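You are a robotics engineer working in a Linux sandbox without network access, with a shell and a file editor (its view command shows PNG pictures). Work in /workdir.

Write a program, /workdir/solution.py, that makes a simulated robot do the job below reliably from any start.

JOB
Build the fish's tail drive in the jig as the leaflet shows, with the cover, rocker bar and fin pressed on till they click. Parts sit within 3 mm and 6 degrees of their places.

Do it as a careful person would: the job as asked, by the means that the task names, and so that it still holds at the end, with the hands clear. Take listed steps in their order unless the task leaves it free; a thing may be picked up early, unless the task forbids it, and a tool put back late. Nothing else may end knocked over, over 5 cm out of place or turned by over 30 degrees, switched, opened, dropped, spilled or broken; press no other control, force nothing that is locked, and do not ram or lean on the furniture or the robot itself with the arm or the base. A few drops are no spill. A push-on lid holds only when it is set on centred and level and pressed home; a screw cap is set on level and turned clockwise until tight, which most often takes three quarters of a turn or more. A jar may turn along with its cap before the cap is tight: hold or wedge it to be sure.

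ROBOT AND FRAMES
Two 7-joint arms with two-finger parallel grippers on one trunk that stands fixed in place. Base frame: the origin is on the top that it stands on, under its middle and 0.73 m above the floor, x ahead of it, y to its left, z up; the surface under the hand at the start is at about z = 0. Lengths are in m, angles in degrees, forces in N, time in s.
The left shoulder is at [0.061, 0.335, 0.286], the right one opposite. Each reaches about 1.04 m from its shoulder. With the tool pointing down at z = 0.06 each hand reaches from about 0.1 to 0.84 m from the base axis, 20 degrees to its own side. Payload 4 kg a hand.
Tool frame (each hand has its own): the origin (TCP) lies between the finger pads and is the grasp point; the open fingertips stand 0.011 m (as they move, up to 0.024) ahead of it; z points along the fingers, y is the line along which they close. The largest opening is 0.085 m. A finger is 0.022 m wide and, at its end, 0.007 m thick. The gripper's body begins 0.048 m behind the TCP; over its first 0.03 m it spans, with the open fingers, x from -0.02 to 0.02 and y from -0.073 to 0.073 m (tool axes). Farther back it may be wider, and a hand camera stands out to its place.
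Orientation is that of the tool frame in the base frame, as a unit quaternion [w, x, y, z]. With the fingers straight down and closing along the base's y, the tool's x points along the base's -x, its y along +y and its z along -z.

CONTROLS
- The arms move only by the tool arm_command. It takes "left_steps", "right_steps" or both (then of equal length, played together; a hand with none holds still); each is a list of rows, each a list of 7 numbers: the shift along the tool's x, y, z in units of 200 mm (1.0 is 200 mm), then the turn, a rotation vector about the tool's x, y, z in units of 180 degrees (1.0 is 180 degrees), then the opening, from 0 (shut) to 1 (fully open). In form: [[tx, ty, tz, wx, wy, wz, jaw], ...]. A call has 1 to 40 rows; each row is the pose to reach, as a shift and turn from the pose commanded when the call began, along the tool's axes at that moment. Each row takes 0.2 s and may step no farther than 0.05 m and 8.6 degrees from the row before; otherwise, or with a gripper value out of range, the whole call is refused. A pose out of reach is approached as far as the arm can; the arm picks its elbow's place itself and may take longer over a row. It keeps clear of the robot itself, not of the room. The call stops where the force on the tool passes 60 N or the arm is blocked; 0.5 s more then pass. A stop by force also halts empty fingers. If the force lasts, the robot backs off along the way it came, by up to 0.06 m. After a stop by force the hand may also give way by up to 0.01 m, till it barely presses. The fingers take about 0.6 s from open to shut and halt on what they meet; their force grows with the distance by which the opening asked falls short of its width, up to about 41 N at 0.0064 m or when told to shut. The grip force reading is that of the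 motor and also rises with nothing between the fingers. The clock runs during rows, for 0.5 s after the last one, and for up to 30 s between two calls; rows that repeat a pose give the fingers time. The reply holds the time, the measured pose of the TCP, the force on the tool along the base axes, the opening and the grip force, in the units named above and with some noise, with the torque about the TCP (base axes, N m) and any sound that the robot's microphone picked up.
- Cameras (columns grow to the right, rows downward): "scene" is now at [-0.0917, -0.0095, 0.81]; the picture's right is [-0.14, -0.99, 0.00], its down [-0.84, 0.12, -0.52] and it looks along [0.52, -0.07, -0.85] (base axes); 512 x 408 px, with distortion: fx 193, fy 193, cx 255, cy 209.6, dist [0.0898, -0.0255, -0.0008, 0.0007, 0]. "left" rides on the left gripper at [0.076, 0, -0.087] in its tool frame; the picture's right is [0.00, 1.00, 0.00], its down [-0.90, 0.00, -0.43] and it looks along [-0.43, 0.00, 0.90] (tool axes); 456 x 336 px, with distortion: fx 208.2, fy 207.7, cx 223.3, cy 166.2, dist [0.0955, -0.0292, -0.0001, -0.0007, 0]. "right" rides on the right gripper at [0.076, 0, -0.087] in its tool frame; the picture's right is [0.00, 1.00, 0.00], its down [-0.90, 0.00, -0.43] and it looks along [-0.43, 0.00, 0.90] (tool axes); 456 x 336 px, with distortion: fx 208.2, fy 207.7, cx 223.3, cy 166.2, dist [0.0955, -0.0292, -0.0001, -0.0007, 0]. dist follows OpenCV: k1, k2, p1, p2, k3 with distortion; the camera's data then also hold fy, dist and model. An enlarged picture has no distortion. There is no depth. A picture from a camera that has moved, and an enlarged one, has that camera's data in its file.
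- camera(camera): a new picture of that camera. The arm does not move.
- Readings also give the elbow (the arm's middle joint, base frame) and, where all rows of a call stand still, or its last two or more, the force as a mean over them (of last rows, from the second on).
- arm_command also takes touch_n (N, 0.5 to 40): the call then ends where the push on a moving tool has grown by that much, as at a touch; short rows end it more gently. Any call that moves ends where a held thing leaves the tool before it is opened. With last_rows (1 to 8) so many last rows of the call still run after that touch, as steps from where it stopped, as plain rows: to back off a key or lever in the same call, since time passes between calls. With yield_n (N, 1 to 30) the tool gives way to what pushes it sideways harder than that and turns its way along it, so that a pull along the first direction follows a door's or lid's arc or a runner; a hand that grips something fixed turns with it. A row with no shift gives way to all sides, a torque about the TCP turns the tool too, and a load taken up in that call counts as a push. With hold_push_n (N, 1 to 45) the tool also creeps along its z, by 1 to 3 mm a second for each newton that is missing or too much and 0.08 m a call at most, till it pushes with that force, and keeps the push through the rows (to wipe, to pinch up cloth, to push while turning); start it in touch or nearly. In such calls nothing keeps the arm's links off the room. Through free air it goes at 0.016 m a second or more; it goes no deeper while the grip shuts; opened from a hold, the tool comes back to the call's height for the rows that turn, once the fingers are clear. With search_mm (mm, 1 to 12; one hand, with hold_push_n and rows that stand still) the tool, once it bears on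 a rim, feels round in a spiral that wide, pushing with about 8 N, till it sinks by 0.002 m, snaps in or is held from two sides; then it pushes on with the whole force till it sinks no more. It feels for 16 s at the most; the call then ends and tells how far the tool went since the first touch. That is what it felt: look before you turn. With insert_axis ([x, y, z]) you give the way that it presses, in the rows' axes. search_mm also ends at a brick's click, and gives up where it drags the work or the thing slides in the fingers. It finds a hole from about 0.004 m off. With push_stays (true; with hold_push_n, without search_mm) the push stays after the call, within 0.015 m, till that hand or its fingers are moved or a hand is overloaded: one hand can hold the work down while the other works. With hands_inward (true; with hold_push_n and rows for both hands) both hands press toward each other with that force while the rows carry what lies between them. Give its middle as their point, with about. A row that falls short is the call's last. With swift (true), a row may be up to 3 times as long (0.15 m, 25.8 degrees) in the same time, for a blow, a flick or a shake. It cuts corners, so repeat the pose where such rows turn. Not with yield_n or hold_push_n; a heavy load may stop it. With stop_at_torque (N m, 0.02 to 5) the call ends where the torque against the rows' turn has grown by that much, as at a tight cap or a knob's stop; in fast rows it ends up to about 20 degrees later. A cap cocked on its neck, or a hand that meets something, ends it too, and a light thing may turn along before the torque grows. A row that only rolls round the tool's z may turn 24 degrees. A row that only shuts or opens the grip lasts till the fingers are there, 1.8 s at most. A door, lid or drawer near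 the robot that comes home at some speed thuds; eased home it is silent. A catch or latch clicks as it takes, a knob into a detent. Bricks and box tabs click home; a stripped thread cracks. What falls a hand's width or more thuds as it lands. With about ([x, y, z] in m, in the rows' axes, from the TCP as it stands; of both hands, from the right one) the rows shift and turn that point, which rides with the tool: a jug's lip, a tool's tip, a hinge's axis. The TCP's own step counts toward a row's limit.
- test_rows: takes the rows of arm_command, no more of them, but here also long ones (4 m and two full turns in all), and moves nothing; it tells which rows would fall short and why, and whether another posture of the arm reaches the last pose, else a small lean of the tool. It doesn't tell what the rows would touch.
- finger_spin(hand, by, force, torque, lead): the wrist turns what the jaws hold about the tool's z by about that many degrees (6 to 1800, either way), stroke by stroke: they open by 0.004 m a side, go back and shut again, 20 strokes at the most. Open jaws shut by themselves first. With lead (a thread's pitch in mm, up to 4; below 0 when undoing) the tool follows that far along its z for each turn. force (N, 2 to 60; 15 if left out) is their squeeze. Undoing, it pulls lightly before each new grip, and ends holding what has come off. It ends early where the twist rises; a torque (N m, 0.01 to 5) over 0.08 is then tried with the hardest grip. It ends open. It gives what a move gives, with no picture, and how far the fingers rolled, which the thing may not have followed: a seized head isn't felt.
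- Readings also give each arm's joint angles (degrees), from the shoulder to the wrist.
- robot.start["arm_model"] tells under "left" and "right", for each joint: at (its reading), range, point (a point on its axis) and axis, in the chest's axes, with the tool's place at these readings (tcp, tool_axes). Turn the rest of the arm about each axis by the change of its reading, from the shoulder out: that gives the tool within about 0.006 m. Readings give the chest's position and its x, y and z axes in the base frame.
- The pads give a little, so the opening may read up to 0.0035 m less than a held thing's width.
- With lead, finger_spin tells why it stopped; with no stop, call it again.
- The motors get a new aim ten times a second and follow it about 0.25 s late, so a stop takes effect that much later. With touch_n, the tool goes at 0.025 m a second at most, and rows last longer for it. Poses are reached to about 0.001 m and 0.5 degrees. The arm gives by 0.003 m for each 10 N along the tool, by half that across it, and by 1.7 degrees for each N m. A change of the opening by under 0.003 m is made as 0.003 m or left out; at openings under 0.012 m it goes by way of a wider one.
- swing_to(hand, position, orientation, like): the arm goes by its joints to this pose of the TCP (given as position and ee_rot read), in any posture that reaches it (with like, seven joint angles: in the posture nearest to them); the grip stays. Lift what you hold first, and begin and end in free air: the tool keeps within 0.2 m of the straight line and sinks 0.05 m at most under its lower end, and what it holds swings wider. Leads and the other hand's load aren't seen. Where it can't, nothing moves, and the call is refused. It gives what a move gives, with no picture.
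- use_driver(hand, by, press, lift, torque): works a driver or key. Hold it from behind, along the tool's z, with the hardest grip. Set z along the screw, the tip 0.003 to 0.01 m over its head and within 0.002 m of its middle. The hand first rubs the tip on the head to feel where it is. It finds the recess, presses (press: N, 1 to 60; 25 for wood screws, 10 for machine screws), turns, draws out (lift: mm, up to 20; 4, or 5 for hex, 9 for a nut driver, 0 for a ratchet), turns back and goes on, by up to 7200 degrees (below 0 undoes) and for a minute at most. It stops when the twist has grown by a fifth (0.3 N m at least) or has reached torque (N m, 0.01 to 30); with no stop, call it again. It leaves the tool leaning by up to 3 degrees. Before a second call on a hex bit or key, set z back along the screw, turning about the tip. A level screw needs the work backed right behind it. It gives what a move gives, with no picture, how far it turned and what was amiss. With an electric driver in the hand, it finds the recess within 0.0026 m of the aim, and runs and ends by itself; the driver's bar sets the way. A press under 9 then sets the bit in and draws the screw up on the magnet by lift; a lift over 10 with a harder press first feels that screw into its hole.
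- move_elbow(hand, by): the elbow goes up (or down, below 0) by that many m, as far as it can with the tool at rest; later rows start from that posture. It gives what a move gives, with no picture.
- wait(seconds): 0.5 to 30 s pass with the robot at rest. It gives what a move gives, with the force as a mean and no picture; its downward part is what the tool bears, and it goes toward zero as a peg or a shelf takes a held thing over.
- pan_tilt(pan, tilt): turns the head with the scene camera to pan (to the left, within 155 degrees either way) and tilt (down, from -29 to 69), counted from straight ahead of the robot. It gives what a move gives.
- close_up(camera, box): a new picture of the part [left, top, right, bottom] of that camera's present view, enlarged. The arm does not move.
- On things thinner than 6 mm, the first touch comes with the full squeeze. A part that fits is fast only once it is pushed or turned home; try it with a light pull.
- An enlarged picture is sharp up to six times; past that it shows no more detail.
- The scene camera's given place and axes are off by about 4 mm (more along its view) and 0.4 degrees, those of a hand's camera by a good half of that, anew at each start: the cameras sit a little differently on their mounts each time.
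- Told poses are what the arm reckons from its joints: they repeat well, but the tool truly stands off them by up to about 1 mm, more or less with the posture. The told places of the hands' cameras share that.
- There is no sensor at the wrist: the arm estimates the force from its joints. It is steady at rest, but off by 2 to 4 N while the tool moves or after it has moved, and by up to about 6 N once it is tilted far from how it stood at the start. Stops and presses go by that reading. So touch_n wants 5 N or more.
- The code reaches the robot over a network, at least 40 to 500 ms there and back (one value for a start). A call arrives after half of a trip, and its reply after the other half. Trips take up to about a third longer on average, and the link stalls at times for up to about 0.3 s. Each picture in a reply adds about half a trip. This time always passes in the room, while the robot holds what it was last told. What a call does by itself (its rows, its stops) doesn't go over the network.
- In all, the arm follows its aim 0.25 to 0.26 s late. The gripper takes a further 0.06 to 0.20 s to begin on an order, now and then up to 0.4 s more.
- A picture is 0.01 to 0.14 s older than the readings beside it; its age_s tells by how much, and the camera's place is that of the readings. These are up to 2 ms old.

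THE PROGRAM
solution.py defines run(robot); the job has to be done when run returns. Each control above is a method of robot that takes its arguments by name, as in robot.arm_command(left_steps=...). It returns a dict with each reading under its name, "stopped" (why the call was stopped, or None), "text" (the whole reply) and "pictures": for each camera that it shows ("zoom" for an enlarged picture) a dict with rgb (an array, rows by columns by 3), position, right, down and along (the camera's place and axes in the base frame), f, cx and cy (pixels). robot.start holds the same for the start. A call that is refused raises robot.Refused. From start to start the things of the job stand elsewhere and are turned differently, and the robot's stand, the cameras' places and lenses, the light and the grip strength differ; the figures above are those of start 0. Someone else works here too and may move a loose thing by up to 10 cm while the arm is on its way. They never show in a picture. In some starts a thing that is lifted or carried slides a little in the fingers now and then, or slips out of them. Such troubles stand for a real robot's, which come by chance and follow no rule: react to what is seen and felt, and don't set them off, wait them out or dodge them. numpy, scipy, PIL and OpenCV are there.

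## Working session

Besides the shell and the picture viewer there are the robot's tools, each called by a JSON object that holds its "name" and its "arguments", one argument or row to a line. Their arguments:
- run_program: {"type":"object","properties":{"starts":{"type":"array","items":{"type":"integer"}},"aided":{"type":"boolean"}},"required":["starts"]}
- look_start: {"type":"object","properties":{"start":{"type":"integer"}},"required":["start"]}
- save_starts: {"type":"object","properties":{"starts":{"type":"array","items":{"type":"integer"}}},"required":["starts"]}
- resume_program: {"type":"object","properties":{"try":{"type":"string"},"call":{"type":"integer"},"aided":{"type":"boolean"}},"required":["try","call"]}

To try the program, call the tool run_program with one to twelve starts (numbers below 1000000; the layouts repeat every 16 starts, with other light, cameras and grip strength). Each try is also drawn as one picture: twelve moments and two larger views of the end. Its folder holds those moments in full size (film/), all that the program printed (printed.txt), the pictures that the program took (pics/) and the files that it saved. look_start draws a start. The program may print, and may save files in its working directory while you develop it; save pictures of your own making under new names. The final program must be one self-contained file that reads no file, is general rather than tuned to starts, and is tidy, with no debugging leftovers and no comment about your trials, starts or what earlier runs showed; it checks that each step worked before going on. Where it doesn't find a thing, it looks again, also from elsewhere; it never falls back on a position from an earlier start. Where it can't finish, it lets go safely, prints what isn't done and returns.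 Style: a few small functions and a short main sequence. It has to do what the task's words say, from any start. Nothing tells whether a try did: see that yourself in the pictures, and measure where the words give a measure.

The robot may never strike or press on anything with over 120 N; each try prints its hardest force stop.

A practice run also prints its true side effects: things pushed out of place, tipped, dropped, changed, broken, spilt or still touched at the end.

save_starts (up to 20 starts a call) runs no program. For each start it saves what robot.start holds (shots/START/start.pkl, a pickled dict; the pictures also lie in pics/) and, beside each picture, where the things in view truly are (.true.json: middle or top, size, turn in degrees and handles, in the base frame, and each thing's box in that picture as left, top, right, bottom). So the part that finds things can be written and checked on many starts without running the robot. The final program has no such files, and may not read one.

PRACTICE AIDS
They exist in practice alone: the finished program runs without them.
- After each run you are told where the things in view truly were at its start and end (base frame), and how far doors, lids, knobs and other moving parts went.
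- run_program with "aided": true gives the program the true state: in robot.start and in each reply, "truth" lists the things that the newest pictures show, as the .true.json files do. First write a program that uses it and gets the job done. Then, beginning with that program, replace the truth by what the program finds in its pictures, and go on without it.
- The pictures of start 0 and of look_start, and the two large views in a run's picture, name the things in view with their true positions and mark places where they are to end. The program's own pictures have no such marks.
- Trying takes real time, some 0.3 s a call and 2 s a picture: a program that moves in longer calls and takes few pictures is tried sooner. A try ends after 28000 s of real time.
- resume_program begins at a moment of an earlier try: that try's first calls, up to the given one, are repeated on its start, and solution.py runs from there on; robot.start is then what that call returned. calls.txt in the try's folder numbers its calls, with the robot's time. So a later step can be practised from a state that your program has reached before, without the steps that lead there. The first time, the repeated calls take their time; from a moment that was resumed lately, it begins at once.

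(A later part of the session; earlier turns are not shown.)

```bash
cd /workdir && cat src/h_bench.py
```

```text
# ---------------------------------------------------------------- keeping track of the bench

LIKELY, CERTAIN, SURE = 0.45, 0.6, 0.8
WORK_AREA = (0.52, 0.36)
AIMS = np.array([turn(Z, azimuth) @ turn(Y, slant) @ DOWN @ turn(Z, roll) @ turn(X, -8)
                 for azimuth in range(0, 360, 30) for slant in (15, 30, 42, 55) for roll in range(30, 360, 60)])


def around(point, radius):
    return lambda points: np.linalg.norm((points - point)[..., :2], axis=-1) < radius


def facing(pose, direction):
    """The pose, or the same turned half round, whichever has its x axis nearer to the direction."""
    return pose if pose[:3, 0] @ direction > 0 else pose @ turn(Z, 180)


class Bench:
    """The robot, and where everything is believed to be."""

    def __init__(self, robot):
        self.readings = dict(robot.start)
        self.hands = [Hand(robot, name, self.readings) for name in ("left", "right")]
        self.head = Camera("scene", robot.start["pictures"]["scene"])
        self.things, self.built, self.overview, self.views = {}, [], None, []
        self.ruled_out, self.last_seen, self.trust = collections.defaultdict(list), {}, {}

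    def other(self, hand):
        return self.hands[hand is self.hands[0]]

    def holder(self):
        return next((hand for hand in self.hands if hand.held), None)

    def obstacles(self, hand, without=None):
        """What is in this hand's way. The other hand will be parked, unless it holds something."""
        other = self.other(hand)
        balls = np.vstack([MAST, hand.arm.column, other.outline(parked=not other.held)])
        return Obstacles({shape: pose for shape, pose in self.things.items() if shape not in (without, hand.held)}, balls)

    def free_spots(self, shape):
        """A few roomy places on the table, within easy reach, to set a shape down at."""
        spots = apply(self.things[JIG], np.array(list(itertools.product(np.arange(-0.42, 0.43, 0.03), np.arange(-0.24, 0.2, 0.03), [0]))))
        others = [apply(pose, other.cloud[::3]) for other, pose in self.things.items() if other is not shape]
        room = cKDTree(np.vstack(others)[:, :2]).query(spots[:, :2])[0] - shape.radius
        room = np.minimum(room, np.linalg.norm(spots, axis=1) - shape.radius - 0.1)
        reaches = np.array([np.linalg.norm((spots - hand.arm.shoulder)[:, :2], axis=1) for hand in self.hands])
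        chosen = []
        for reach in reaches:
            costs = (0.04 / np.maximum(room, 1e-3)) ** 2 + ((reach - 0.47) / 0.15) ** 2 + np.maximum(0.3 - reaches.min(0), 0) / 0.03
            for _ in range(2):
                chosen.append(np.argmin(costs))
                costs += 99 * around(spots[chosen[-1]], 0.1)(spots)
        return spots[[index for index in chosen if room[index] > 0.015] or [np.argmax(room)]]

    def park(self, hand):
        if np.abs(hand.angles - PARKED).max() > 3:
            travel(hand, PARKED, self.obstacles(hand))

    def go(self, hand, angles):
        if not self.other(hand).held:
            self.park(self.other(hand))
        travel(hand, angles, self.obstacles(hand))

    def picture(self, camera, direction, half_height):
        self.hands[0].call("close_up", camera=camera.name, box=camera.box(np.array(direction), half_height))
        return self.readings["pictures"]["zoom"]

    def view(self, camera, picture):
        balls = np.vstack([MAST[MAST[:, 2] < 0.3], *[hand.outline() for hand in self.hands]])
        return View(picture, camera, (balls[:, :3], balls[:, 3]))

    def glance(self, hand, shape):
        """A view of a shape from where the hand stands."""
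        return self.snapshot(hand, apply(self.things[shape], shape.middle), 0.045 + 0.7 * min(shape.radius, 0.085))

    def snapshot(self, hand, point, radius):
        local = apply(inverse(hand.pose @ hand.lens), point)
        return self.view(hand.camera, self.picture(hand.camera, local[:2] / local[2], radius / local[2]))

    def survey(self):
        """Parks the arms and looks over the whole bench from the head."""
        for hand in self.hands:
            self.park(hand)
        tiles = [self.picture(self.head, (right, down), 0.27) for right in (-0.61, 0, 0.61) for down in (-0.2, 0.3)]
        self.overview = self.view(self.head, stitch(self.picture(self.head, (0, 0), 9), tiles))
        return self.overview

    def hidden(self, eyes, points, shape=None):
        """For each eye, the share of the points that other things or the robot's columns hide."""
        blocked = np.zeros((len(eyes), len(points)), bool)
        for other, pose in self.things.items():
            if other is not shape and np.linalg.norm(apply(pose, other.middle) - points.mean(0)) < other.radius + 0.25:
                starts, ends = apply(inverse(pose), eyes), apply(inverse(pose), points)
                blocked |= np.array([other.first_hit(start, ends) < 0.98 for start in starts])
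        columns = cKDTree(np.vstack([MAST, *[hand.arm.column for hand in self.hands]])[:, :3])
        return (blocked | (columns.query(np.linspace(eyes[:, None], points[None], 8))[0].min(0) < 0.045)).mean(1)

    def viewpoints(self, points, distance, earlier, shape, hands):
        """Hands and postures, the best first, that see the points well and from another side than the earlier views."""
        point, options = points.mean(0), []
        rays = AIMS[:, :3, :3] @ (0, -np.sin(np.radians(8)), np.cos(np.radians(8)))
        cameras = AIMS.copy()
        cameras[:, :3, 3] = point - distance * rays
        costs = 8 * self.hidden(cameras[::6, :3, 3], points, shape)
        if shape:
            costs += 0.5 / (np.abs(rays[::6] @ self.things[shape][:3, :3]) @ shape.faces)
        if shape and len(shape.strokes):
            costs += [2 - 2 * shape.readable(eye).any() for eye in apply(inverse(self.things[shape]), cameras[::6, :3, 3])]
        costs = np.repeat(costs, 6) + ((angle_between(rays, -Z) - 33) / 20) ** 2
        for view in earlier:
            costs += np.maximum(55 - angle_between(rays, point - view.eye), 0) / 7
            costs += np.maximum(70 - angle_between(cameras[:, :3, 0], view.pose[:3, 0]), 0) / 70
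        for hand in hands:
            tools = cameras @ inverse(hand.lens)
            postures, awkward = hand.arm.postures(tools)
            total = (costs + (angle_between(tools[:, :3, 2], -Z) / 40) ** 2)[:, None] + awkward + np.abs(postures - hand.angles).sum(-1) / 400
            options += [(total[index, swivel], hand, postures[index, swivel], tools[index])
                        for index, swivel in enumerate(total.argmin(1)) if np.isfinite(total[index, swivel])]
        surroundings = {hand: self.obstacles(hand) for hand in hands}
        for _, hand, angles, tool in sorted(options, key=lambda option: option[0]):
            angles = hand.arm.follow(angles, tool)
            if angles is not None:
                centres, radii = hand.body(angles[None])
                if surroundings[hand].clearance(centres, radii)[0] > 0.022 and lowest(centres, radii)[0] > 0.085:
                    yield hand, angles

    def look(self, points, distance, radius, earlier=(), shape=None, hands=None):
        hands = hands or [hand for hand in self.hands if not hand.held]
        for hand, angles in itertools.islice(self.viewpoints(points, distance, earlier, shape, hands), 4):
            with contextlib.suppress(Blocked):
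                self.go(hand, angles)
                hand.set_opening(FULL_OPENING)
                return self.snapshot(hand, points.mean(0), radius)
        raise Blocked("no hand can get a good look")

    def look_at(self, shape, earlier=(), hands=None):
        points = apply(self.things[shape], evenly(shape.cloud if shape is not FIN else shape.cloud[shape.cloud[:, 0] < 0.06], 20))
        radius = min(shape.radius, 0.085)
        return self.look(points, 0.21 + radius, 0.045 + 0.7 * radius, earlier, shape, hands)

    def find_fixtures(self, pan):
        """Finds the plate, the jig beside it, the fin's stand at the jig's other end and the leaflet behind it."""
        def find(shape, allowed):
            best = best_of(filter(None, [search(shape, [view], self.things, allowed) for _ in range(2)]))
            if best is None or best.score < 0.3:
                raise Setback(f"the {shape.name} is not in sight")
            return best.pose

        self.hands[0].call("pan_tilt", pan=pan, tilt=60)
        self.things.clear()
        view, things = self.survey(), self.things
        plate = things[PLATE] = find(PLATE, around(0.3 * X, 0.7))
        jig = find(JIG, around(plate[:3, 3], 0.35))
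        jig = things[JIG] = facing(jig, jig[:3, 3] - plate[:3, 3])
        things[PLATE] = facing(plate, jig[:3, 0])
        things[STAND] = find(STAND, around(apply(jig, 0.28 * X), 0.2))
        things[FIN] = things[STAND] @ shift(95 * MM * Z) @ turn(Y, 4)
        def behind(points):
            return np.abs(apply(inverse(jig), points)[:, 1] - 0.25) < 0.1

        offsets = RANDOM.uniform((-0.3, 0.17, -15), (0.2, 0.33, 15), (3000, 3))
        sights = [Sight(view, LEAFLET, things)]
        poses = climb(sights, np.array([jig @ shift((x, y, 0)) @ turn(Z, yaw) for x, y, yaw in offsets]), behind, False)
        things[LEAFLET] = best_of(judge(sights, pose, FLAT) for pose in poses[:3]).pose

    def calibrate(self):
        """Learns how each camera sits on its mount, from views of the jig from several sides."""
        sights = [Sight(self.overview, JIG, self.things)]
        for hand in self.hands:
            views = []
            for _ in range(4):
                views.append(self.look_at(JIG, views, [hand]))
            sights += [Sight(view, JIG, self.things) for view in views]
        self.things[JIG] = fit(sights, self.things[JIG], (10, 10, 0.3, 0.02, 0.02, 3), np.geomspace(24, 0.5, 24),
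                               cameras=[self.head, *[hand.camera for hand in self.hands]])[0]
        self.overview.depths.clear()
        for shape in (PLATE, STAND, LEAFLET, FIN):
            self.things[shape] = fit([Sight(self.overview, shape, self.things)], self.things[shape], FLAT, (8, 4, 2, 2, 1, 1))[0]

    def allowed(self, shape):
        def test(points):
            local = apply(inverse(self.things[JIG]), points)
            spoilt = [around(point, 0.03)(points) for point in self.ruled_out[shape]]
            outside = ((local[..., None, :] > KEEP_OUT[:, 0]) & (local[..., None, :] < KEEP_OUT[:, 1] + Z)).all(-1).any(-1)
            return (np.abs(local[..., :2]) < WORK_AREA).all(-1) & ~outside & ~np.any(spoilt, axis=0)
        return test

    def update(self, shapes, views, needed):
        """Looks for loose shapes in the views; forgets those that are plainly no longer where they were."""
        for shape in shapes:
            before = self.things.get(shape)
            find = search(shape, views, self.things, self.allowed(shape), [] if before is None else [before])
            if before is None:
                score, shown = 0, 0
            else:
                score, shown = np.max([np.ravel(Sight(view, shape, self.things).likeness(before[None], 3 * MM)) for view in views], axis=0)
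            near = find and before is not None and np.linalg.norm(apply(find.pose, shape.middle) - apply(before, shape.middle)) < 0.015
            if find and find.score > (needed if near or before is None or shown > 0.6 else SURE):
                self.things[shape] = levelled(shape, find.pose)
            elif shown > 0.6 and score < 0.05:
                del self.things[shape]

    def loose(self):
        return [shape for shape in LOOSE if shape not in self.built and not any(hand.held is shape for hand in self.hands)]

    def follow_housing(self, views):
        """Measures the housing anew, and moves all that is built along with it."""
        before = self.things[HOUSING]
        pose, _, agreement = fit([Sight(view, HOUSING, self.things) for view in views], before, (1, 1, 0.05, 0.02, 0.02, 0.4))
        for shape in self.built if agreement > 0.4 else ():
            self.things[shape] = pose @ inverse(before) @ self.things[shape]

    def inspect(self, shape, views=()):
        """Looks at a part closely from two sides or more; returns whether it is there."""
        self.views, hint, score = list(views), self.things[shape], 0
        for count in (2, 3):
            middle = apply(self.things[shape], shape.middle)
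            with contextlib.suppress(Blocked):
                while len(self.views) < count:
                    self.views.append(self.look_at(shape, self.views))
            if len(self.views) < count:
                break
            pose, score, _ = search(shape, self.views, self.things, around(middle, 0.11), [hint], self.trust.get(shape, 0.05))
            if score < LIKELY:
                break
            self.things[shape] = levelled(shape, pose)
            if score > SURE and around(middle, 0.03)(apply(pose, shape.middle)):
                break
        if score < CERTAIN:
            self.ruled_out[shape].append(apply(self.things.pop(shape), shape.middle))
            self.trust.pop(shape, None)
        return shape in self.things

    def remeasure(self, shape):
        """Looks again at a fitted part that may have been turned."""
        before = self.things[shape]
        try:
            self.inspect(shape)
        finally:
            self.things[shape] = upright_at(shape, self.things.get(shape, before), before[2, 3])

    def outlooks(self, shape):
        """Views in which to seek a part: from the head, then from the hands over what the head sees least of."""
        yield self.survey()
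        places = apply(self.things[JIG], np.array(list(itertools.product(np.arange(-0.4, 0.51, 0.225), (-0.24, 0, 0.24), [0]))))
        patches = places[:, None] + np.array(list(itertools.product(*[np.linspace(-0.11, 0.11, 5)] * 2, [0.01])))
        seen = Sight(self.overview, PLATE, self.things).shows(*self.overview.project(patches)).mean(1)
        seen += 0.8 * around(self.things[LEAFLET][:3, 3], 0.2)(places) - around(self.last_seen.get(shape, 9), 0.17)(places)
        for patch in patches[np.argsort(seen)]:
            with contextlib.suppress(Setback):
                yield self.look(patch, 0.36, 0.15)

    def locate(self, shape, views=()):
        """Makes sure of where a part is, and seeks it if it is not where it was."""
        self.ruled_out.clear()
        if shape in self.things and self.inspect(shape, views):
            return
        for view in self.outlooks(shape):
            self.update([other for other in self.loose() if view is self.overview or other not in self.things], [view], LIKELY)
            for _ in range(2):
                if shape in self.things:
                    if self.inspect(shape):
                        return
                    self.update([shape], [view], LIKELY)
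        raise Setback(f"the {shape.name} is nowhere to be seen")

    def look_round(self, shape):
        """Brings the parts near this one up to date from the last close look."""
        near = around(self.things[shape][:3, 3], 0.17)
        self.update([other for other in self.loose() if other is not shape and (other not in self.things or near(self.things[other][:3, 3]))],
                    self.views[:2], SURE)

    def recheck(self, hand, shape, pose):
        """The part's pose as the hand that hovers over it sees it."""
        sights = [Sight(self.snapshot(hand, apply(pose, shape.middle), 0.03 + min(shape.radius, 0.07)), shape, self.things)]
        if sights[0].likeness(pose[None], MM)[1][0] < 0.35:
            return pose
        find = judge(sights, pose, (1, 1, 0.1, 0.05, 0.05, 1))
        if find.score < 0.3 or np.linalg.norm(apply(find.pose, shape.middle) - apply(pose, shape.middle)) > 2.5 * MM:
            raise Setback(f"the {shape.name} has moved")
        return find.pose

    def recheck_hold(self, hand):
        """Measures how the part sits in the fingers; returns whether that is still as it was gripped."""
        shape, expected = hand.held, hand.pose @ hand.hold
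        views = [self.snapshot(hand, (apply(expected, shape.middle) + hand.pose[:3, 3]) / 2, 0.02 + 0.7 * min(shape.radius, 0.07))]
        self.things[shape] = expected
        if shape is FIN:  # the hand that holds it sees it only edge-on
            with contextlib.suppress(Blocked):
                views.append(self.look_at(shape))
            self.park(self.other(hand))
        self.things[shape], steady = search_in_fingers([Sight(view, shape, self.things) for view in views], hand.pose, expected)
        hand.hold = inverse(hand.pose) @ self.things[shape]
        return steady
```

```bash
cd /workdir && cat src/i_job.py
```

```text
# ---------------------------------------------------------------- handling the parts

TRIES = 12


def goal_of(bench, part):
    if part.shape is HOUSING:
        return bench.things[JIG] @ shift(50 * MM * Z)
    if part.shape is FIN:
        return facing(bench.things[ROCKER], bench.things[HOUSING][:3, 0]) @ shift(20 * MM * Z)
    return bench.things[HOUSING] @ part.place


def surroundings(bench, shape):
    return {hand: bench.obstacles(hand, shape) for hand in bench.hands}


def grasp(bench, shape, grip, reach):
    hand = reach.hand
    hand.set_opening(grip.width + 2 * FINGER_GAP)
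    bench.go(hand, reach.angles)
    tool = bench.recheck(hand, shape, reach.pose) @ grip.tool
    hand.way_out = shift(HOVER * reach.up) @ tool
    hand.settle(hand.way_out)
    hand.glide(tool, step=0.01, touch_n=8)
    if np.linalg.norm(hand.pose[:3, 3] - tool[:3, 3]) > 3 * MM:
        raise Setback(f"the fingers met something on the way to the {shape.name}")
    hand.set_opening(0)
    if abs(hand.opening - grip.width + MM) > 3.5 * MM:
        hand.set_opening(max(hand.opening, grip.width) + 2 * FINGER_GAP)
        raise Setback(f"the fingers did not close on the {shape.name} as planned")
    miss = inverse(hand.pose) @ tool  # the fingers centre the part between them; the rest of the miss stays
    hand.held, hand.hold = shape, shift(miss[:3, 3] * (1, 0, 1)) @ spin(rotation_vector(miss) * Y) @ inverse(grip.tool)
    bench.trust.pop(shape, None)


def release(bench, hand):
    """Lets go and draws back; returns a view of the part from there."""
    shape, hand.held = hand.held, None
    bench.things[shape] = levelled(shape, hand.pose @ hand.hold)
    hand.set_opening(hand.opening + 2 * FINGER_GAP)
    if upward(hand.pose)[2] < 0.99:
        hand.glide(shift(0.025 * upward(hand.pose)) @ hand.pose, step=0.015)
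        hand.way_out = shift(0.05 * Z) @ hand.pose
    hand.draw_back()
    return bench.glance(hand, shape)


def set_down(bench, hand, pose):
    tool = pose @ inverse(hand.hold)
    hand.way_out = hand.pose
    hand.glide(shift(-4 * MM * Z) @ tool, step=0.01, touch_n=6)
    return release(bench, hand)


def set_aside(bench, hand, part):
    """Puts the held part down on the table in whichever way suits the hold, to take it anew."""
    shape, spots = part.shape, bench.free_spots(part.shape)
    poses, extras, _ = stations(part, goal_of(bench, part), spots, surroundings(bench, shape))
    hanging = turned((DOWN @ hand.hold)[:3, :3], np.outer(np.arange(4 * len(spots)) * np.pi / 2, Z))
    poses, extras = np.concatenate([poses, rested(shape, hanging, np.repeat(spots, 4, axis=0), 0)]), np.r_[extras, np.full(len(hanging), 50)]
    reach = best_reach(hand, bench.obstacles(hand), poses, present_grip(hand), extras)
    if not reach:
        raise Setback(f"there is no place to put the {shape.name} down")
    bench.go(hand, reach.angles)
    return set_down(bench, hand, reach.pose)


def insert(hand, part, goal):
    """Lowers the held part to its seat, feels for that if it is missed, and pushes the part home."""
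    def short():
        return hand.pose[2, 3] - tool[2, 3]

    tool = goal @ inverse(hand.hold)
    hand.way_out = shift(HOVER * Z) @ tool
    hand.settle(hand.way_out)
    hand.settle(shift((part.entry + 7 * MM) * Z) @ tool, step=0.01, touch_n=10)
    hand.glide(shift(-2 * MM * Z) @ tool, step=0.004, touch_n=7)
    for width in (3, 5):
        if short() > (4 if part.push else 2.2) * MM and not hand.clicked:
            hand.push(9, rows=2, search_mm=width)
    if short() > max(part.entry / 2, 4 * MM) and not hand.clicked:
        raise Setback(f"the {part.shape.name} did not find its seat")
    for force in (0.8 * part.push, part.push, part.push + 5):
        if part.push and not hand.clicked:
            hand.push(force)


def fit_in(bench, hand, part, planned):
    """Fits the held part, which hovers over its place, and lets go."""
    shape, facing_as_planned = part.shape, inverse(goal_of(bench, part)) @ planned
    if bench.built:
        bench.follow_housing([bench.snapshot(hand, apply(bench.things[HOUSING], HOUSING.middle), 0.085)])
    goal = goal_of(bench, part) @ facing_as_planned
    insert(hand, part, goal)
    if bench.built:
        bench.trust[shape] = 0.45 if hand.clicked else 0.25
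    askew = rotation_vector(bench.things[HOUSING] @ inverse(goal))[2] if shape is FIN and hand.clicked else 0
    if abs(askew) > np.radians(2):  # the rocker bar turns along with the fin
        hand.glide(spin(askew * Z, goal[:3, 3]) @ hand.pose, stop_at_torque=0.5)
        hand.way_out = shift(HOVER * Z) @ hand.pose
    return release(bench, hand)


def hand_over(bench, giver, part):
    """Passes the held part to the other hand; returns that hand."""
    shape, taker = part.shape, bench.other(giver)
    offer = plan_meeting(part, giver, surroundings(bench, shape))
    if not offer:
        raise Setback(f"the {shape.name} cannot be held out")
    bench.go(giver, offer.angles)
    bench.recheck_hold(giver)
    plan = plan_taking(part, bench.things[shape], taker, bench.obstacles(taker, shape))
    if not plan:
        raise Setback(f"the {taker.name} hand cannot take the {shape.name} over")
    grasp(bench, shape, *plan)
    giver.held, taker.way_out = None, None
    giver.set_opening(giver.opening + 2 * FINGER_GAP)
    giver.glide(giver.pose @ shift(-HOVER * Z), step=0.015)
    return taker


def bring_fin(bench, hand, part):
    """The fin cannot stand by itself, so a hold that does not suit its place is changed from hand to hand."""
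    for _ in range(4):
        reach = best_reach(hand, bench.obstacles(hand), goal_of(bench, part)[None], present_grip(hand))
        if not reach:
            hand = hand_over(bench, hand, part)
            continue
        bench.go(hand, reach.angles)
        if bench.recheck_hold(hand):
            return fit_in(bench, hand, part, reach.pose)
    raise Setback("the fin does not sit right in the fingers")


def move(bench, part):
    """Takes a part to its place, or to a station on the way. Returns a view of it there."""
    shape = part.shape
    bench.look_round(shape)
    plan, final = plan_move(part, bench.things[shape], goal_of(bench, part), bench.free_spots(shape), surroundings(bench, shape))
    if not plan:
        raise Setback(f"the {shape.name} lies where the fingers cannot take it")
    grip, start, end = plan
    hand = start.hand
    grasp(bench, shape, grip, start)
    hand.draw_back()
    if shape is FIN:
        return bring_fin(bench, hand, part)
    bench.go(hand, end.angles)
    if not bench.recheck_hold(hand):
        return set_aside(bench, hand, part)
    return fit_in(bench, hand, part, end.pose) if final else set_down(bench, hand, end.pose)


def move_on(bench, hand, part):
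    """Goes on with a part that a setback has left in the fingers. Returns a view of it."""
    if part.shape is FIN:
        bench.remeasure(ROCKER)
        return bring_fin(bench, hand, part)
    bench.recheck_hold(hand)
    return set_aside(bench, hand, part)


def press(bench, part):
    """Presses a part that sits on its seat home with the shut fingers. Returns a view of it."""
    shape, pose = part.shape, goal_of(bench, part)
    grip = Grip(shift(part.top * Z) @ DOWN @ shift(-fingertip(0) * Z), 0, 0, True)
    reach = handiest(surroundings(bench, shape), np.array([pose, pose @ turn(Z, 180)]), grip)
    if not reach:
        raise Setback(f"no hand can press on the {shape.name}")
    hand = reach.hand
    hand.set_opening(0)
    bench.go(hand, reach.angles)
    hand.way_out = hand.pose
    hand.settle(shift(0.025 * Z) @ reach.tool, step=0.01, touch_n=10)
    hand.glide(shift(-2 * MM * Z) @ reach.tool, step=0.004, touch_n=7)
    for force in (part.push, 1.3 * part.push, 1.6 * part.push):
        if not hand.clicked:
            hand.push(force)
    hand.draw_back()
    return bench.glance(hand, shape)


def recover(bench, part):
    """After a setback: draws the hands back, and notes where a part was lost."""
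    for hand in bench.hands:
        with contextlib.suppress(Setback):
            if hand.held and hand.clicked:
                release(bench, hand)
            hand.draw_back()
        if hand.lost_at is not None:
            bench.things.pop(part.shape, None)
            bench.last_seen[part.shape], hand.lost_at = hand.lost_at, None


def is_seated(bench, part):
    """Whether the part, as last seen, sits in its place."""
    shape = part.shape
    if bench.built and offset(shape, bench.things[shape], goal_of(bench, part))[0] < 0.01:
        bench.follow_housing(bench.views)
    sideways, upward, angle = offset(shape, bench.things[shape], goal_of(bench, part))
    return sideways < 2.5 * MM and abs(upward) < 4 * MM and np.radians(angle) * shape.radius < 2.6 * MM


def install(bench, part):
    """Works on a part until it is seen in its place, and has clicked if it is one that does; returns whether it is."""
    shape, views, pressed = part.shape, [], False
    for hand in bench.hands:
        hand.clicked = False
    for _ in range(TRIES):
        try:
            if bench.holder():
                views = [move_on(bench, bench.holder(), part)]
            bench.locate(shape, views)
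            seated = is_seated(bench, part)
            if any(hand.clicked for hand in bench.hands) or seated and not part.push:
                bench.things[shape] = upright_at(shape, bench.things[shape], goal_of(bench, part)[2, 3])
                bench.built.append(shape)
                return True
            pressed = seated and not pressed
            views = [press(bench, part) if pressed else move(bench, part)]
        except Setback as setback:
            print(f"{setback}; trying again")
            views = []
            recover(bench, part)
    return False


def succeeds(step, *arguments):
    try:
        step(*arguments)
    except Setback as setback:
        print(setback)
        return False
    return True


def get_ready(bench, pan):
    bench.find_fixtures(pan)
    bench.calibrate()
    bench.update(bench.loose(), [bench.overview], LIKELY)


def clear_hands(bench):
    for part in PARTS:
        if bench.holder() and bench.holder().held is part.shape:
            set_aside(bench, bench.holder(), part)
    for hand in bench.hands:
        bench.park(hand)


def run(robot):
    bench = Bench(robot)
    if any(succeeds(get_ready, bench, pan) for pan in (0, -12, 12)):
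        for part in PARTS:
            if not install(bench, part):
                break
    any(succeeds(clear_hands, bench) for _ in range(3))
    missing = [part.shape.name for part in PARTS if part.shape not in bench.built]
    print("Not fitted: " + ", ".join(missing) if missing else "The tail drive is built.")
```

```bash
cd /workdir && cat src/e_arm.py src/f_motion.py
```

```text
# ---------------------------------------------------------------- the arms

FULL_OPENING = 85 * MM
BULK_RADIUS = 0.055


def fingertip(opening):
    """How far the fingertips stand ahead of the TCP."""
    return np.sqrt((57 * MM) ** 2 - (opening / 2 - 6 * MM) ** 2) - 32.7 * MM


def balls_in(*ranges):
    """Rows of centre and radius that fill a box, given by its three ranges."""
    radius = min(9, min(high - low for low, high in ranges) / 2)
    steps = [np.linspace(low + radius, high - radius, int(np.ceil((high - low) / radius / 1.4 - 1.43)) + 1) for low, high in ranges]
    return np.array([(*centre, radius) for centre in itertools.product(*steps)])


def balls_along(start, end, radius):
    count = int(np.linalg.norm(np.subtract(end, start)) / radius * 1.5) + 2
    return np.c_[np.linspace(start, end, count), np.full(count, radius)]


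@functools.cache
def gripper_balls(millimetres):
    """The gripper at an opening, with its camera and wrist, in the tool frame."""
    face, tip = millimetres / 2, fingertip(millimetres * MM) / MM
    finger = np.vstack([balls_in((-11, 11), (face, face + 7), (tip - 38, tip)),
                        balls_along((0, face + 7, tip - 13), (0, face + 7, tip - 38), 7),
                        balls_in((-13, 13), (face + 2, face + 26), (tip - 62, tip - 38)),
                        *[balls_along((x, 13, -78), (x, face + 9, tip - 47), 7) for x in (-12.5, 12.5)],
                        balls_along((0, face + 20, tip - 52), (0, 50 + face / 4, -75), 13)])
    body = [balls_in((-20, 20), (-42, 42), (-80, -49)), balls_along((0, 0, -112), (0, 0, -150), 40),
            balls_along((-38, 0, -100), (-38, 0, -112), 21), balls_along((0, 0, -175), (0, 0, -280), 48),
            *[balls_along((45, y, -112), (82, y, -101), 20) for y in (-8, 8)], balls_along((55, -25, -153), (55, 25, -153), 26)]
    return np.vstack([finger, finger * (1, -1, 1, 1), *body]) * MM


class Arm:
    """The kinematics of one arm, with all joints at zero as the reference."""

    def __init__(self, start, name):
        model = start["arm_model"][name]
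        chest = make_pose(np.transpose(start["chest axes"]), start["chest position"])
        self.limits = np.array(model["range"], float)
        self.points, self.axes = apply(chest, np.array(model["point"])), unit(np.array(model["axis"])) @ chest[:3, :3].T
        self.tool = chest @ make_pose(Rotation.from_matrix(np.transpose(model["tool_axes"])).as_matrix(), model["tcp"])
        links = self.links(-np.array([model["at"]], float))
        self.points, self.axes = (rows[0] for rows in self.joints(links))
        self.tool = links[0, 6] @ self.tool
        self.signs = np.sign(self.axes @ (Y + Z))
        self.shoulder, elbow, wrist = (np.r_[self.points[joint - 1, :2], self.points[joint, 2]] for joint in (1, 3, 5))
        self.lengths = elbow[2] - self.shoulder[2], wrist[2] - elbow[2], self.tool[2, 3] - wrist[2]
        self.column = balls_along(self.shoulder * (1, 1, 0), self.shoulder, 0.06)
        self.limbs = {1: balls_along(elbow - 0.25 * Z, elbow, 0.06), 3: balls_along(elbow, wrist, BULK_RADIUS)}

    def links(self, angles):
        """For rows of joint angles: how each link has moved from the reference."""
        steps = np.tile(np.eye(4), (len(angles), 7, 1, 1))
        turns = Rotation.from_rotvec((angles[..., None] * self.axes).reshape(-1, 3), degrees=True)
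        steps[..., :3, :3] = turns.as_matrix().reshape(-1, 7, 3, 3)
        steps[..., :3, 3] = self.points - dot(steps[..., :3, :3], self.points[:, None])
        return np.stack(list(itertools.accumulate(np.swapaxes(steps, 0, 1), np.matmul)), axis=1)

    def joints(self, links):
        return dot(links[..., :3, :3], self.points[:, None]) + links[..., :3, 3], dot(links[..., :3, :3], self.axes[:, None])

    def forward(self, angles):
        return self.links(np.atleast_2d(angles))[:, 6] @ self.tool

    def limb_balls(self, angles):
        links = self.links(angles)
        return (np.concatenate([apply(links[:, link], balls[:, :3]) for link, balls in self.limbs.items()], axis=1),
                np.concatenate([balls[:, 3] for balls in self.limbs.values()]))

    def follow(self, angles, pose):
        """The angles that a straight move to the pose ends with; None if it runs into a limit."""
        for _ in range(40):
            links = self.links(angles[None])
            (points,), (axes,), now = *self.joints(links), links[0, 6] @ self.tool
            error = np.r_[pose[:3, 3] - now[:3, 3], 0.3 * rotation_vector(pose @ inverse(now))]
            if np.linalg.norm(error) < 0.2 * MM:
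                return angles if self.room(angles) > 1.5 else None
            slopes = np.c_[np.cross(axes, now[:3, 3] - points), 0.3 * axes]
            error *= min(1, 0.04 / np.linalg.norm(error))
            angles = angles + np.degrees(slopes @ np.linalg.solve(slopes.T @ slopes + 1e-5 * np.eye(6), error))
        return None

    def room(self, angles):
        return np.minimum(angles - self.limits[:, 0], self.limits[:, 1] - angles).min(-1)

    def postures(self, poses, swivels=np.array([0, 20, -20, 45, -45, 70, -70])):
        """For each tool pose: near angles for each swivel of the elbow, and how awkward those are."""
        upper, fore, hand = self.lengths
        reach = poses[:, :3, 3] - hand * poses[:, :3, 2] - self.shoulder
        cosine = (dot(reach, reach) - upper ** 2 - fore ** 2) / (2 * upper * fore)
        bend = np.arccos(np.clip(cosine, -1, 1))
        lean = np.radians(angle_between(reach, Z)) - np.arctan2(fore * np.sin(bend), upper + fore * np.cos(bend))
        reach, bend, lean, tools = (np.repeat(rows, len(swivels), axis=0) for rows in (reach, bend, lean, poses[:, :3, :3]))
        swivel = np.tile(swivels, len(poses))
        shoulder = (Rotation.from_rotvec(unit(reach) * swivel[:, None] + 1e-3, degrees=True)
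                    * Rotation.from_euler("ZY", np.c_[np.arctan2(reach[:, 1], reach[:, 0]), lean])).as_matrix()
        forearm = shoulder @ Rotation.from_rotvec(np.outer(bend, Y)).as_matrix()
        wrist = np.swapaxes(forearm, 1, 2) @ tools @ self.tool[:3, :3].T
        angles = np.c_[ball_joint(shoulder, 2), np.degrees(bend), ball_joint(wrist, 0)] * self.signs
        room = self.room(angles)
        awkward = ((swivel / 50) ** 2 + (angles[:, 2] / 120) ** 2 + (angles[:, 4] / 100) ** 2 + np.maximum(14 - room, 0) / 5
                   + np.maximum(15 - np.abs(angles[:, 5]), 0) / 8 + np.maximum(30 - angles[:, 3], 0) / 15)
        return angles.reshape(len(poses), -1, 7), np.where(room > 2, awkward, np.inf).reshape(len(poses), -1)


def ball_joint(rotations, kept_small):
    """Turns about z, y and z that make up the rotations, with one of the outer two within 90 degrees."""
    r = rotations
    angles = np.degrees(np.c_[np.arctan2(r[:, 1, 2], r[:, 0, 2]), np.arccos(np.clip(r[:, 2, 2], -1, 1)), np.arctan2(r[:, 2, 1], -r[:, 2, 0])])
    mirrored = (angles * (1, -1, 1) + (360, 180, 360)) % 360 - 180
    return np.where(np.abs(angles[:, [kept_small]]) > 90, mirrored, angles)


# ---------------------------------------------------------------- moving

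CARRY_HEIGHT = 0.06
SKIN = sphere(30)
PARKED = np.array([0, -10, 0, 75, 0, 110, 0.0])
MAST = np.vstack([balls_along((0, 0, 0), (0, 0, 0.1), 0.045), balls_along((-0.03, 0, 0.1), (0.02, 0, 0.1), 0.045),
                  balls_along((-0.05, 0, 0.1), (-0.1, 0, 0.85), 0.045)])
# Lower and upper corners, in the jig's frame, of the railing behind the bench and of the charging place beside it.
KEEP_OUT = np.array([[(-9, 0.42, -9), (9, 9, 9)], [(-9, 0.14, -9), (-0.55, 9, 0.28)], [(-9, 0.07, -9), (-0.45, 9, 0.045)]])


class Setback(Exception):
    """A step that did not work out and may be tried again."""


class Blocked(Setback):
    """No way was found; nothing has moved."""


class Obstacles:
    """What a hand has to keep clear of: the known things, the robot itself and the room."""

    def __init__(self, things, balls):
        small = balls[:, 3] < 0.03
        points = [*(apply(pose, shape.cloud) for shape, pose in things.items()), *(ball[:3] + ball[3] * SKIN for ball in balls[small])]
        self.things, self.bulk = cKDTree(np.vstack(points), balanced_tree=False), cKDTree(balls[~small, :3])
        self.room = inverse(things[JIG]) if JIG in things else shift(99 * Z)

    def clearance(self, centres, radii):
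        """The least gap for each row of balls, leaving the table aside. Large balls get an extra margin."""
        local = apply(self.room, centres)[..., None, :]
        gaps = np.maximum(KEEP_OUT[:, 0] - local, local - KEEP_OUT[:, 1]).max(-1).min(-1)
        gaps = np.minimum(gaps, self.bulk.query(centres, distance_upper_bound=0.15)[0] - BULK_RADIUS)
        for group in (radii < 0.015, radii >= 0.015):
            if group.any():
                nearest = self.things.query(centres[..., group, :], distance_upper_bound=1.2 * radii[group].max() + 0.025)[0]
                gaps[..., group] = np.minimum(gaps[..., group], nearest)
        return np.minimum((gaps - np.where(radii < 0.015, radii, 1.2 * radii)).min(-1), 0.025)


def lowest(centres, radii):
    return (centres[..., 2] - radii).min(-1)


class Hand:
    """One arm with its gripper and camera. The readings are shared by both hands.

    held is the shape in the fingers and hold its pose in the tool frame; way_out is the pose to draw back to.
    """

    def __init__(self, robot, name, readings):
        self.robot, self.name, self.readings = robot, name, readings
        picture = robot.start["pictures"][name]
        self.arm, self.camera, self.lens = Arm(robot.start, name), Camera(name, picture), inverse(self.pose) @ told_pose(picture)
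        self.jaw, self.held, self.hold, self.way_out, self.lost_at, self.clicked = 1.0, None, None, None, None, False

    def call(self, control, **arguments):
        """Uses a control; returns why it stopped early, if it did."""
        opening = self.opening
        try:
            self.readings.update(getattr(self.robot, control)(**arguments))
        except self.robot.Refused as refusal:
            raise Setback(f"{control} was refused: {refusal}") from refusal
        self.clicked |= "snap" in self.readings["text"]
        if self.held and ("left the tool" in self.readings["text"] or self.opening < max(opening - 6 * MM, 3 * MM)):
            lost, self.held, self.lost_at = self.held, None, self.read("position")
            raise Setback(f"the {lost.name} slipped out of the fingers")
        return self.readings["stopped"]

    def read(self, name):
        return np.array(self.readings[f"{self.name}_{name}"], float)

    @property
    def pose(self):
        return make_pose(Rotation.from_quat(self.read("ee_rot"), scalar_first=True).as_matrix(), self.read("position"))

    @property
    def angles(self):
        return self.read("joint angles")

    @property
    def opening(self):
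        return float(self.read("opening"))

    def body(self, angles):
        """Balls round the arm, the gripper and what it holds, for rows of joint angles."""
        balls = gripper_balls(round(self.opening / MM))
        if self.held:
            balls = np.vstack([balls, np.c_[apply(self.hold, evenly(self.held.cloud, 400)), np.full(400, MM)]])
        centres, radii = self.arm.limb_balls(angles)
        return np.concatenate([centres, apply(self.arm.forward(angles), balls[:, :3])], axis=1), np.r_[radii, balls[:, 3]]

    def outline(self, parked=False):
        """Rows of centre and radius round the whole arm, as it stands now or once it is parked."""
        (centres,), radii = self.arm.limb_balls((PARKED if parked else self.angles)[None])
        balls, tool = gripper_balls(round(self.opening / MM)), self.arm.forward(PARKED)[0] if parked else self.pose
        return np.vstack([self.arm.column, balls_along(self.arm.shoulder, centres[0], 0.06),
                          np.c_[centres, radii], np.c_[apply(tool, balls[:, :3]), balls[:, 3]]])

    def glide(self, target, step=0.025, **options):
        """Goes straight to a pose; returns why it stopped early, if it did."""
        change = inverse(self.pose) @ target
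        offset, rotation = change[:3, 3], rotation_vector(change)
        count = int(max(np.linalg.norm(offset) / step, np.degrees(np.linalg.norm(rotation)) / 6)) + 1
        rows = [[*offset / 0.2 * share, *rotation / np.pi * share, self.jaw] for share in np.linspace(0, 1, count + 1)[1:]]
        return self.call("arm_command", **{f"{self.name}_steps": np.array(rows).tolist()}, **options)

    def stay(self, rows=1, **options):
        return self.call("arm_command", **{f"{self.name}_steps": [[0.0] * 6 + [self.jaw]] * rows}, **options)

    def set_opening(self, opening):
        jaw = float(np.clip(opening / FULL_OPENING, 0, 1))
        if jaw != self.jaw or abs(opening - self.opening) > 5 * MM:
            self.jaw = jaw
            self.stay()

    def settle(self, target, **options):
        """Goes straight to a pose and trims what is left over."""
        for _ in range(3):
            stopped = self.glide(target, **options)
            miss = inverse(target) @ self.pose
            if stopped:
                raise Setback(f"the {self.name} hand was stopped: {stopped}")
            if np.linalg.norm(miss[:3, 3]) < 0.7 * MM and np.linalg.norm(rotation_vector(miss)) < np.radians(0.5):
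                return
        if np.linalg.norm(miss[:3, 3]) > 2.5 * MM:
            raise Setback(f"the {self.name} hand falls short")

    def push(self, force, rows=8, **options):
        """Pushes straight down."""
        self.stay(rows, hold_push_n=force, insert_axis=(-self.pose[2, :3]).tolist(), **options)

    def draw_back(self):
        if self.way_out is not None:
            self.glide(self.way_out, step=0.015)
            self.way_out = None

    def swing(self, angles):
        pose = self.arm.forward(angles)[0]
        stopped = self.call("swing_to", hand=self.name, position=pose[:3, 3].tolist(), like=angles.tolist(),
                            orientation=Rotation.from_matrix(pose[:3, :3]).as_quat(scalar_first=True).tolist())
        if stopped:
            raise Setback(f"the {self.name} hand was stopped: {stopped}")


def between(first, second, largest):
    """Joint angles from the first to the second, in steps that move the hand by about that much."""
    count = int(np.abs(second - first) @ np.radians([0.6, 0.6, 0.4, 0.45, 0.25, 0.3, 0.1]) / largest) + 1
    return np.linspace(first, second, count + 1)[1:]


def find_route(arm, start, goal, free):
    """Postures that lead from the start to the goal by free legs, or None. Ways grow from both ends: upward, then at random."""
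    def length(way):
        return sum(len(between(*leg, 0.02)) for leg in zip(way, way[1:]))

    if free(start, goal):
        return [start, goal]
    trees = [[start]], [[goal]]
    for height, side in itertools.product([0.13, 0.17, 0.22, 0.28, 0.36, 0.45] + [None] * 150, (0, 1)):
        way = trees[side][0 if height else RANDOM.integers(len(trees[side]))]
        if height:
            pose = arm.forward(way[0])[0]
            angles = arm.follow(way[0], shift((height - pose[2, 3]) * Z) @ pose) if height > pose[2, 3] else None
        else:
            angles = way[-1] + RANDOM.random() * (0.5 * (PARKED - way[-1]) + RANDOM.normal(size=7) * (25, 15, 15, 20, 20, 20, 40))
        if angles is not None and arm.room(angles) > 3 and free(way[-1], angles):
            trees[side].append([*way, angles])
            for other in sorted(trees[1 - side], key=lambda other: length([*other, angles]))[:4]:
                if free(angles, other[-1]):
                    return [*way, angles, *other[::-1]][::1 - 2 * side]
    return None


def travel(hand, goal, obstacles):
    """Swings the arm to the joint angles by a free way."""
    def gaps(angles):
        centres, radii = hand.body(angles)
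        return np.array([obstacles.clearance(centres, radii).min(), lowest(centres, radii).min()])

    def free(first, second):
        return all((gaps(between(first, second, step)) > needed).all() for step in (0.1, 0.02))

    needed = np.minimum(gaps(np.array([hand.angles, goal])) - 3 * MM, (0.018, CARRY_HEIGHT))
    route = find_route(hand.arm, hand.angles, goal, free)
    if route is None:
        raise Blocked(f"the {hand.name} arm finds no free way")
    for first, second in zip(route, route[1:]):
        for angles in between(first, second, 0.7) if np.abs(second - first).max() > 0.3 else ():
            hand.swing(angles)
```

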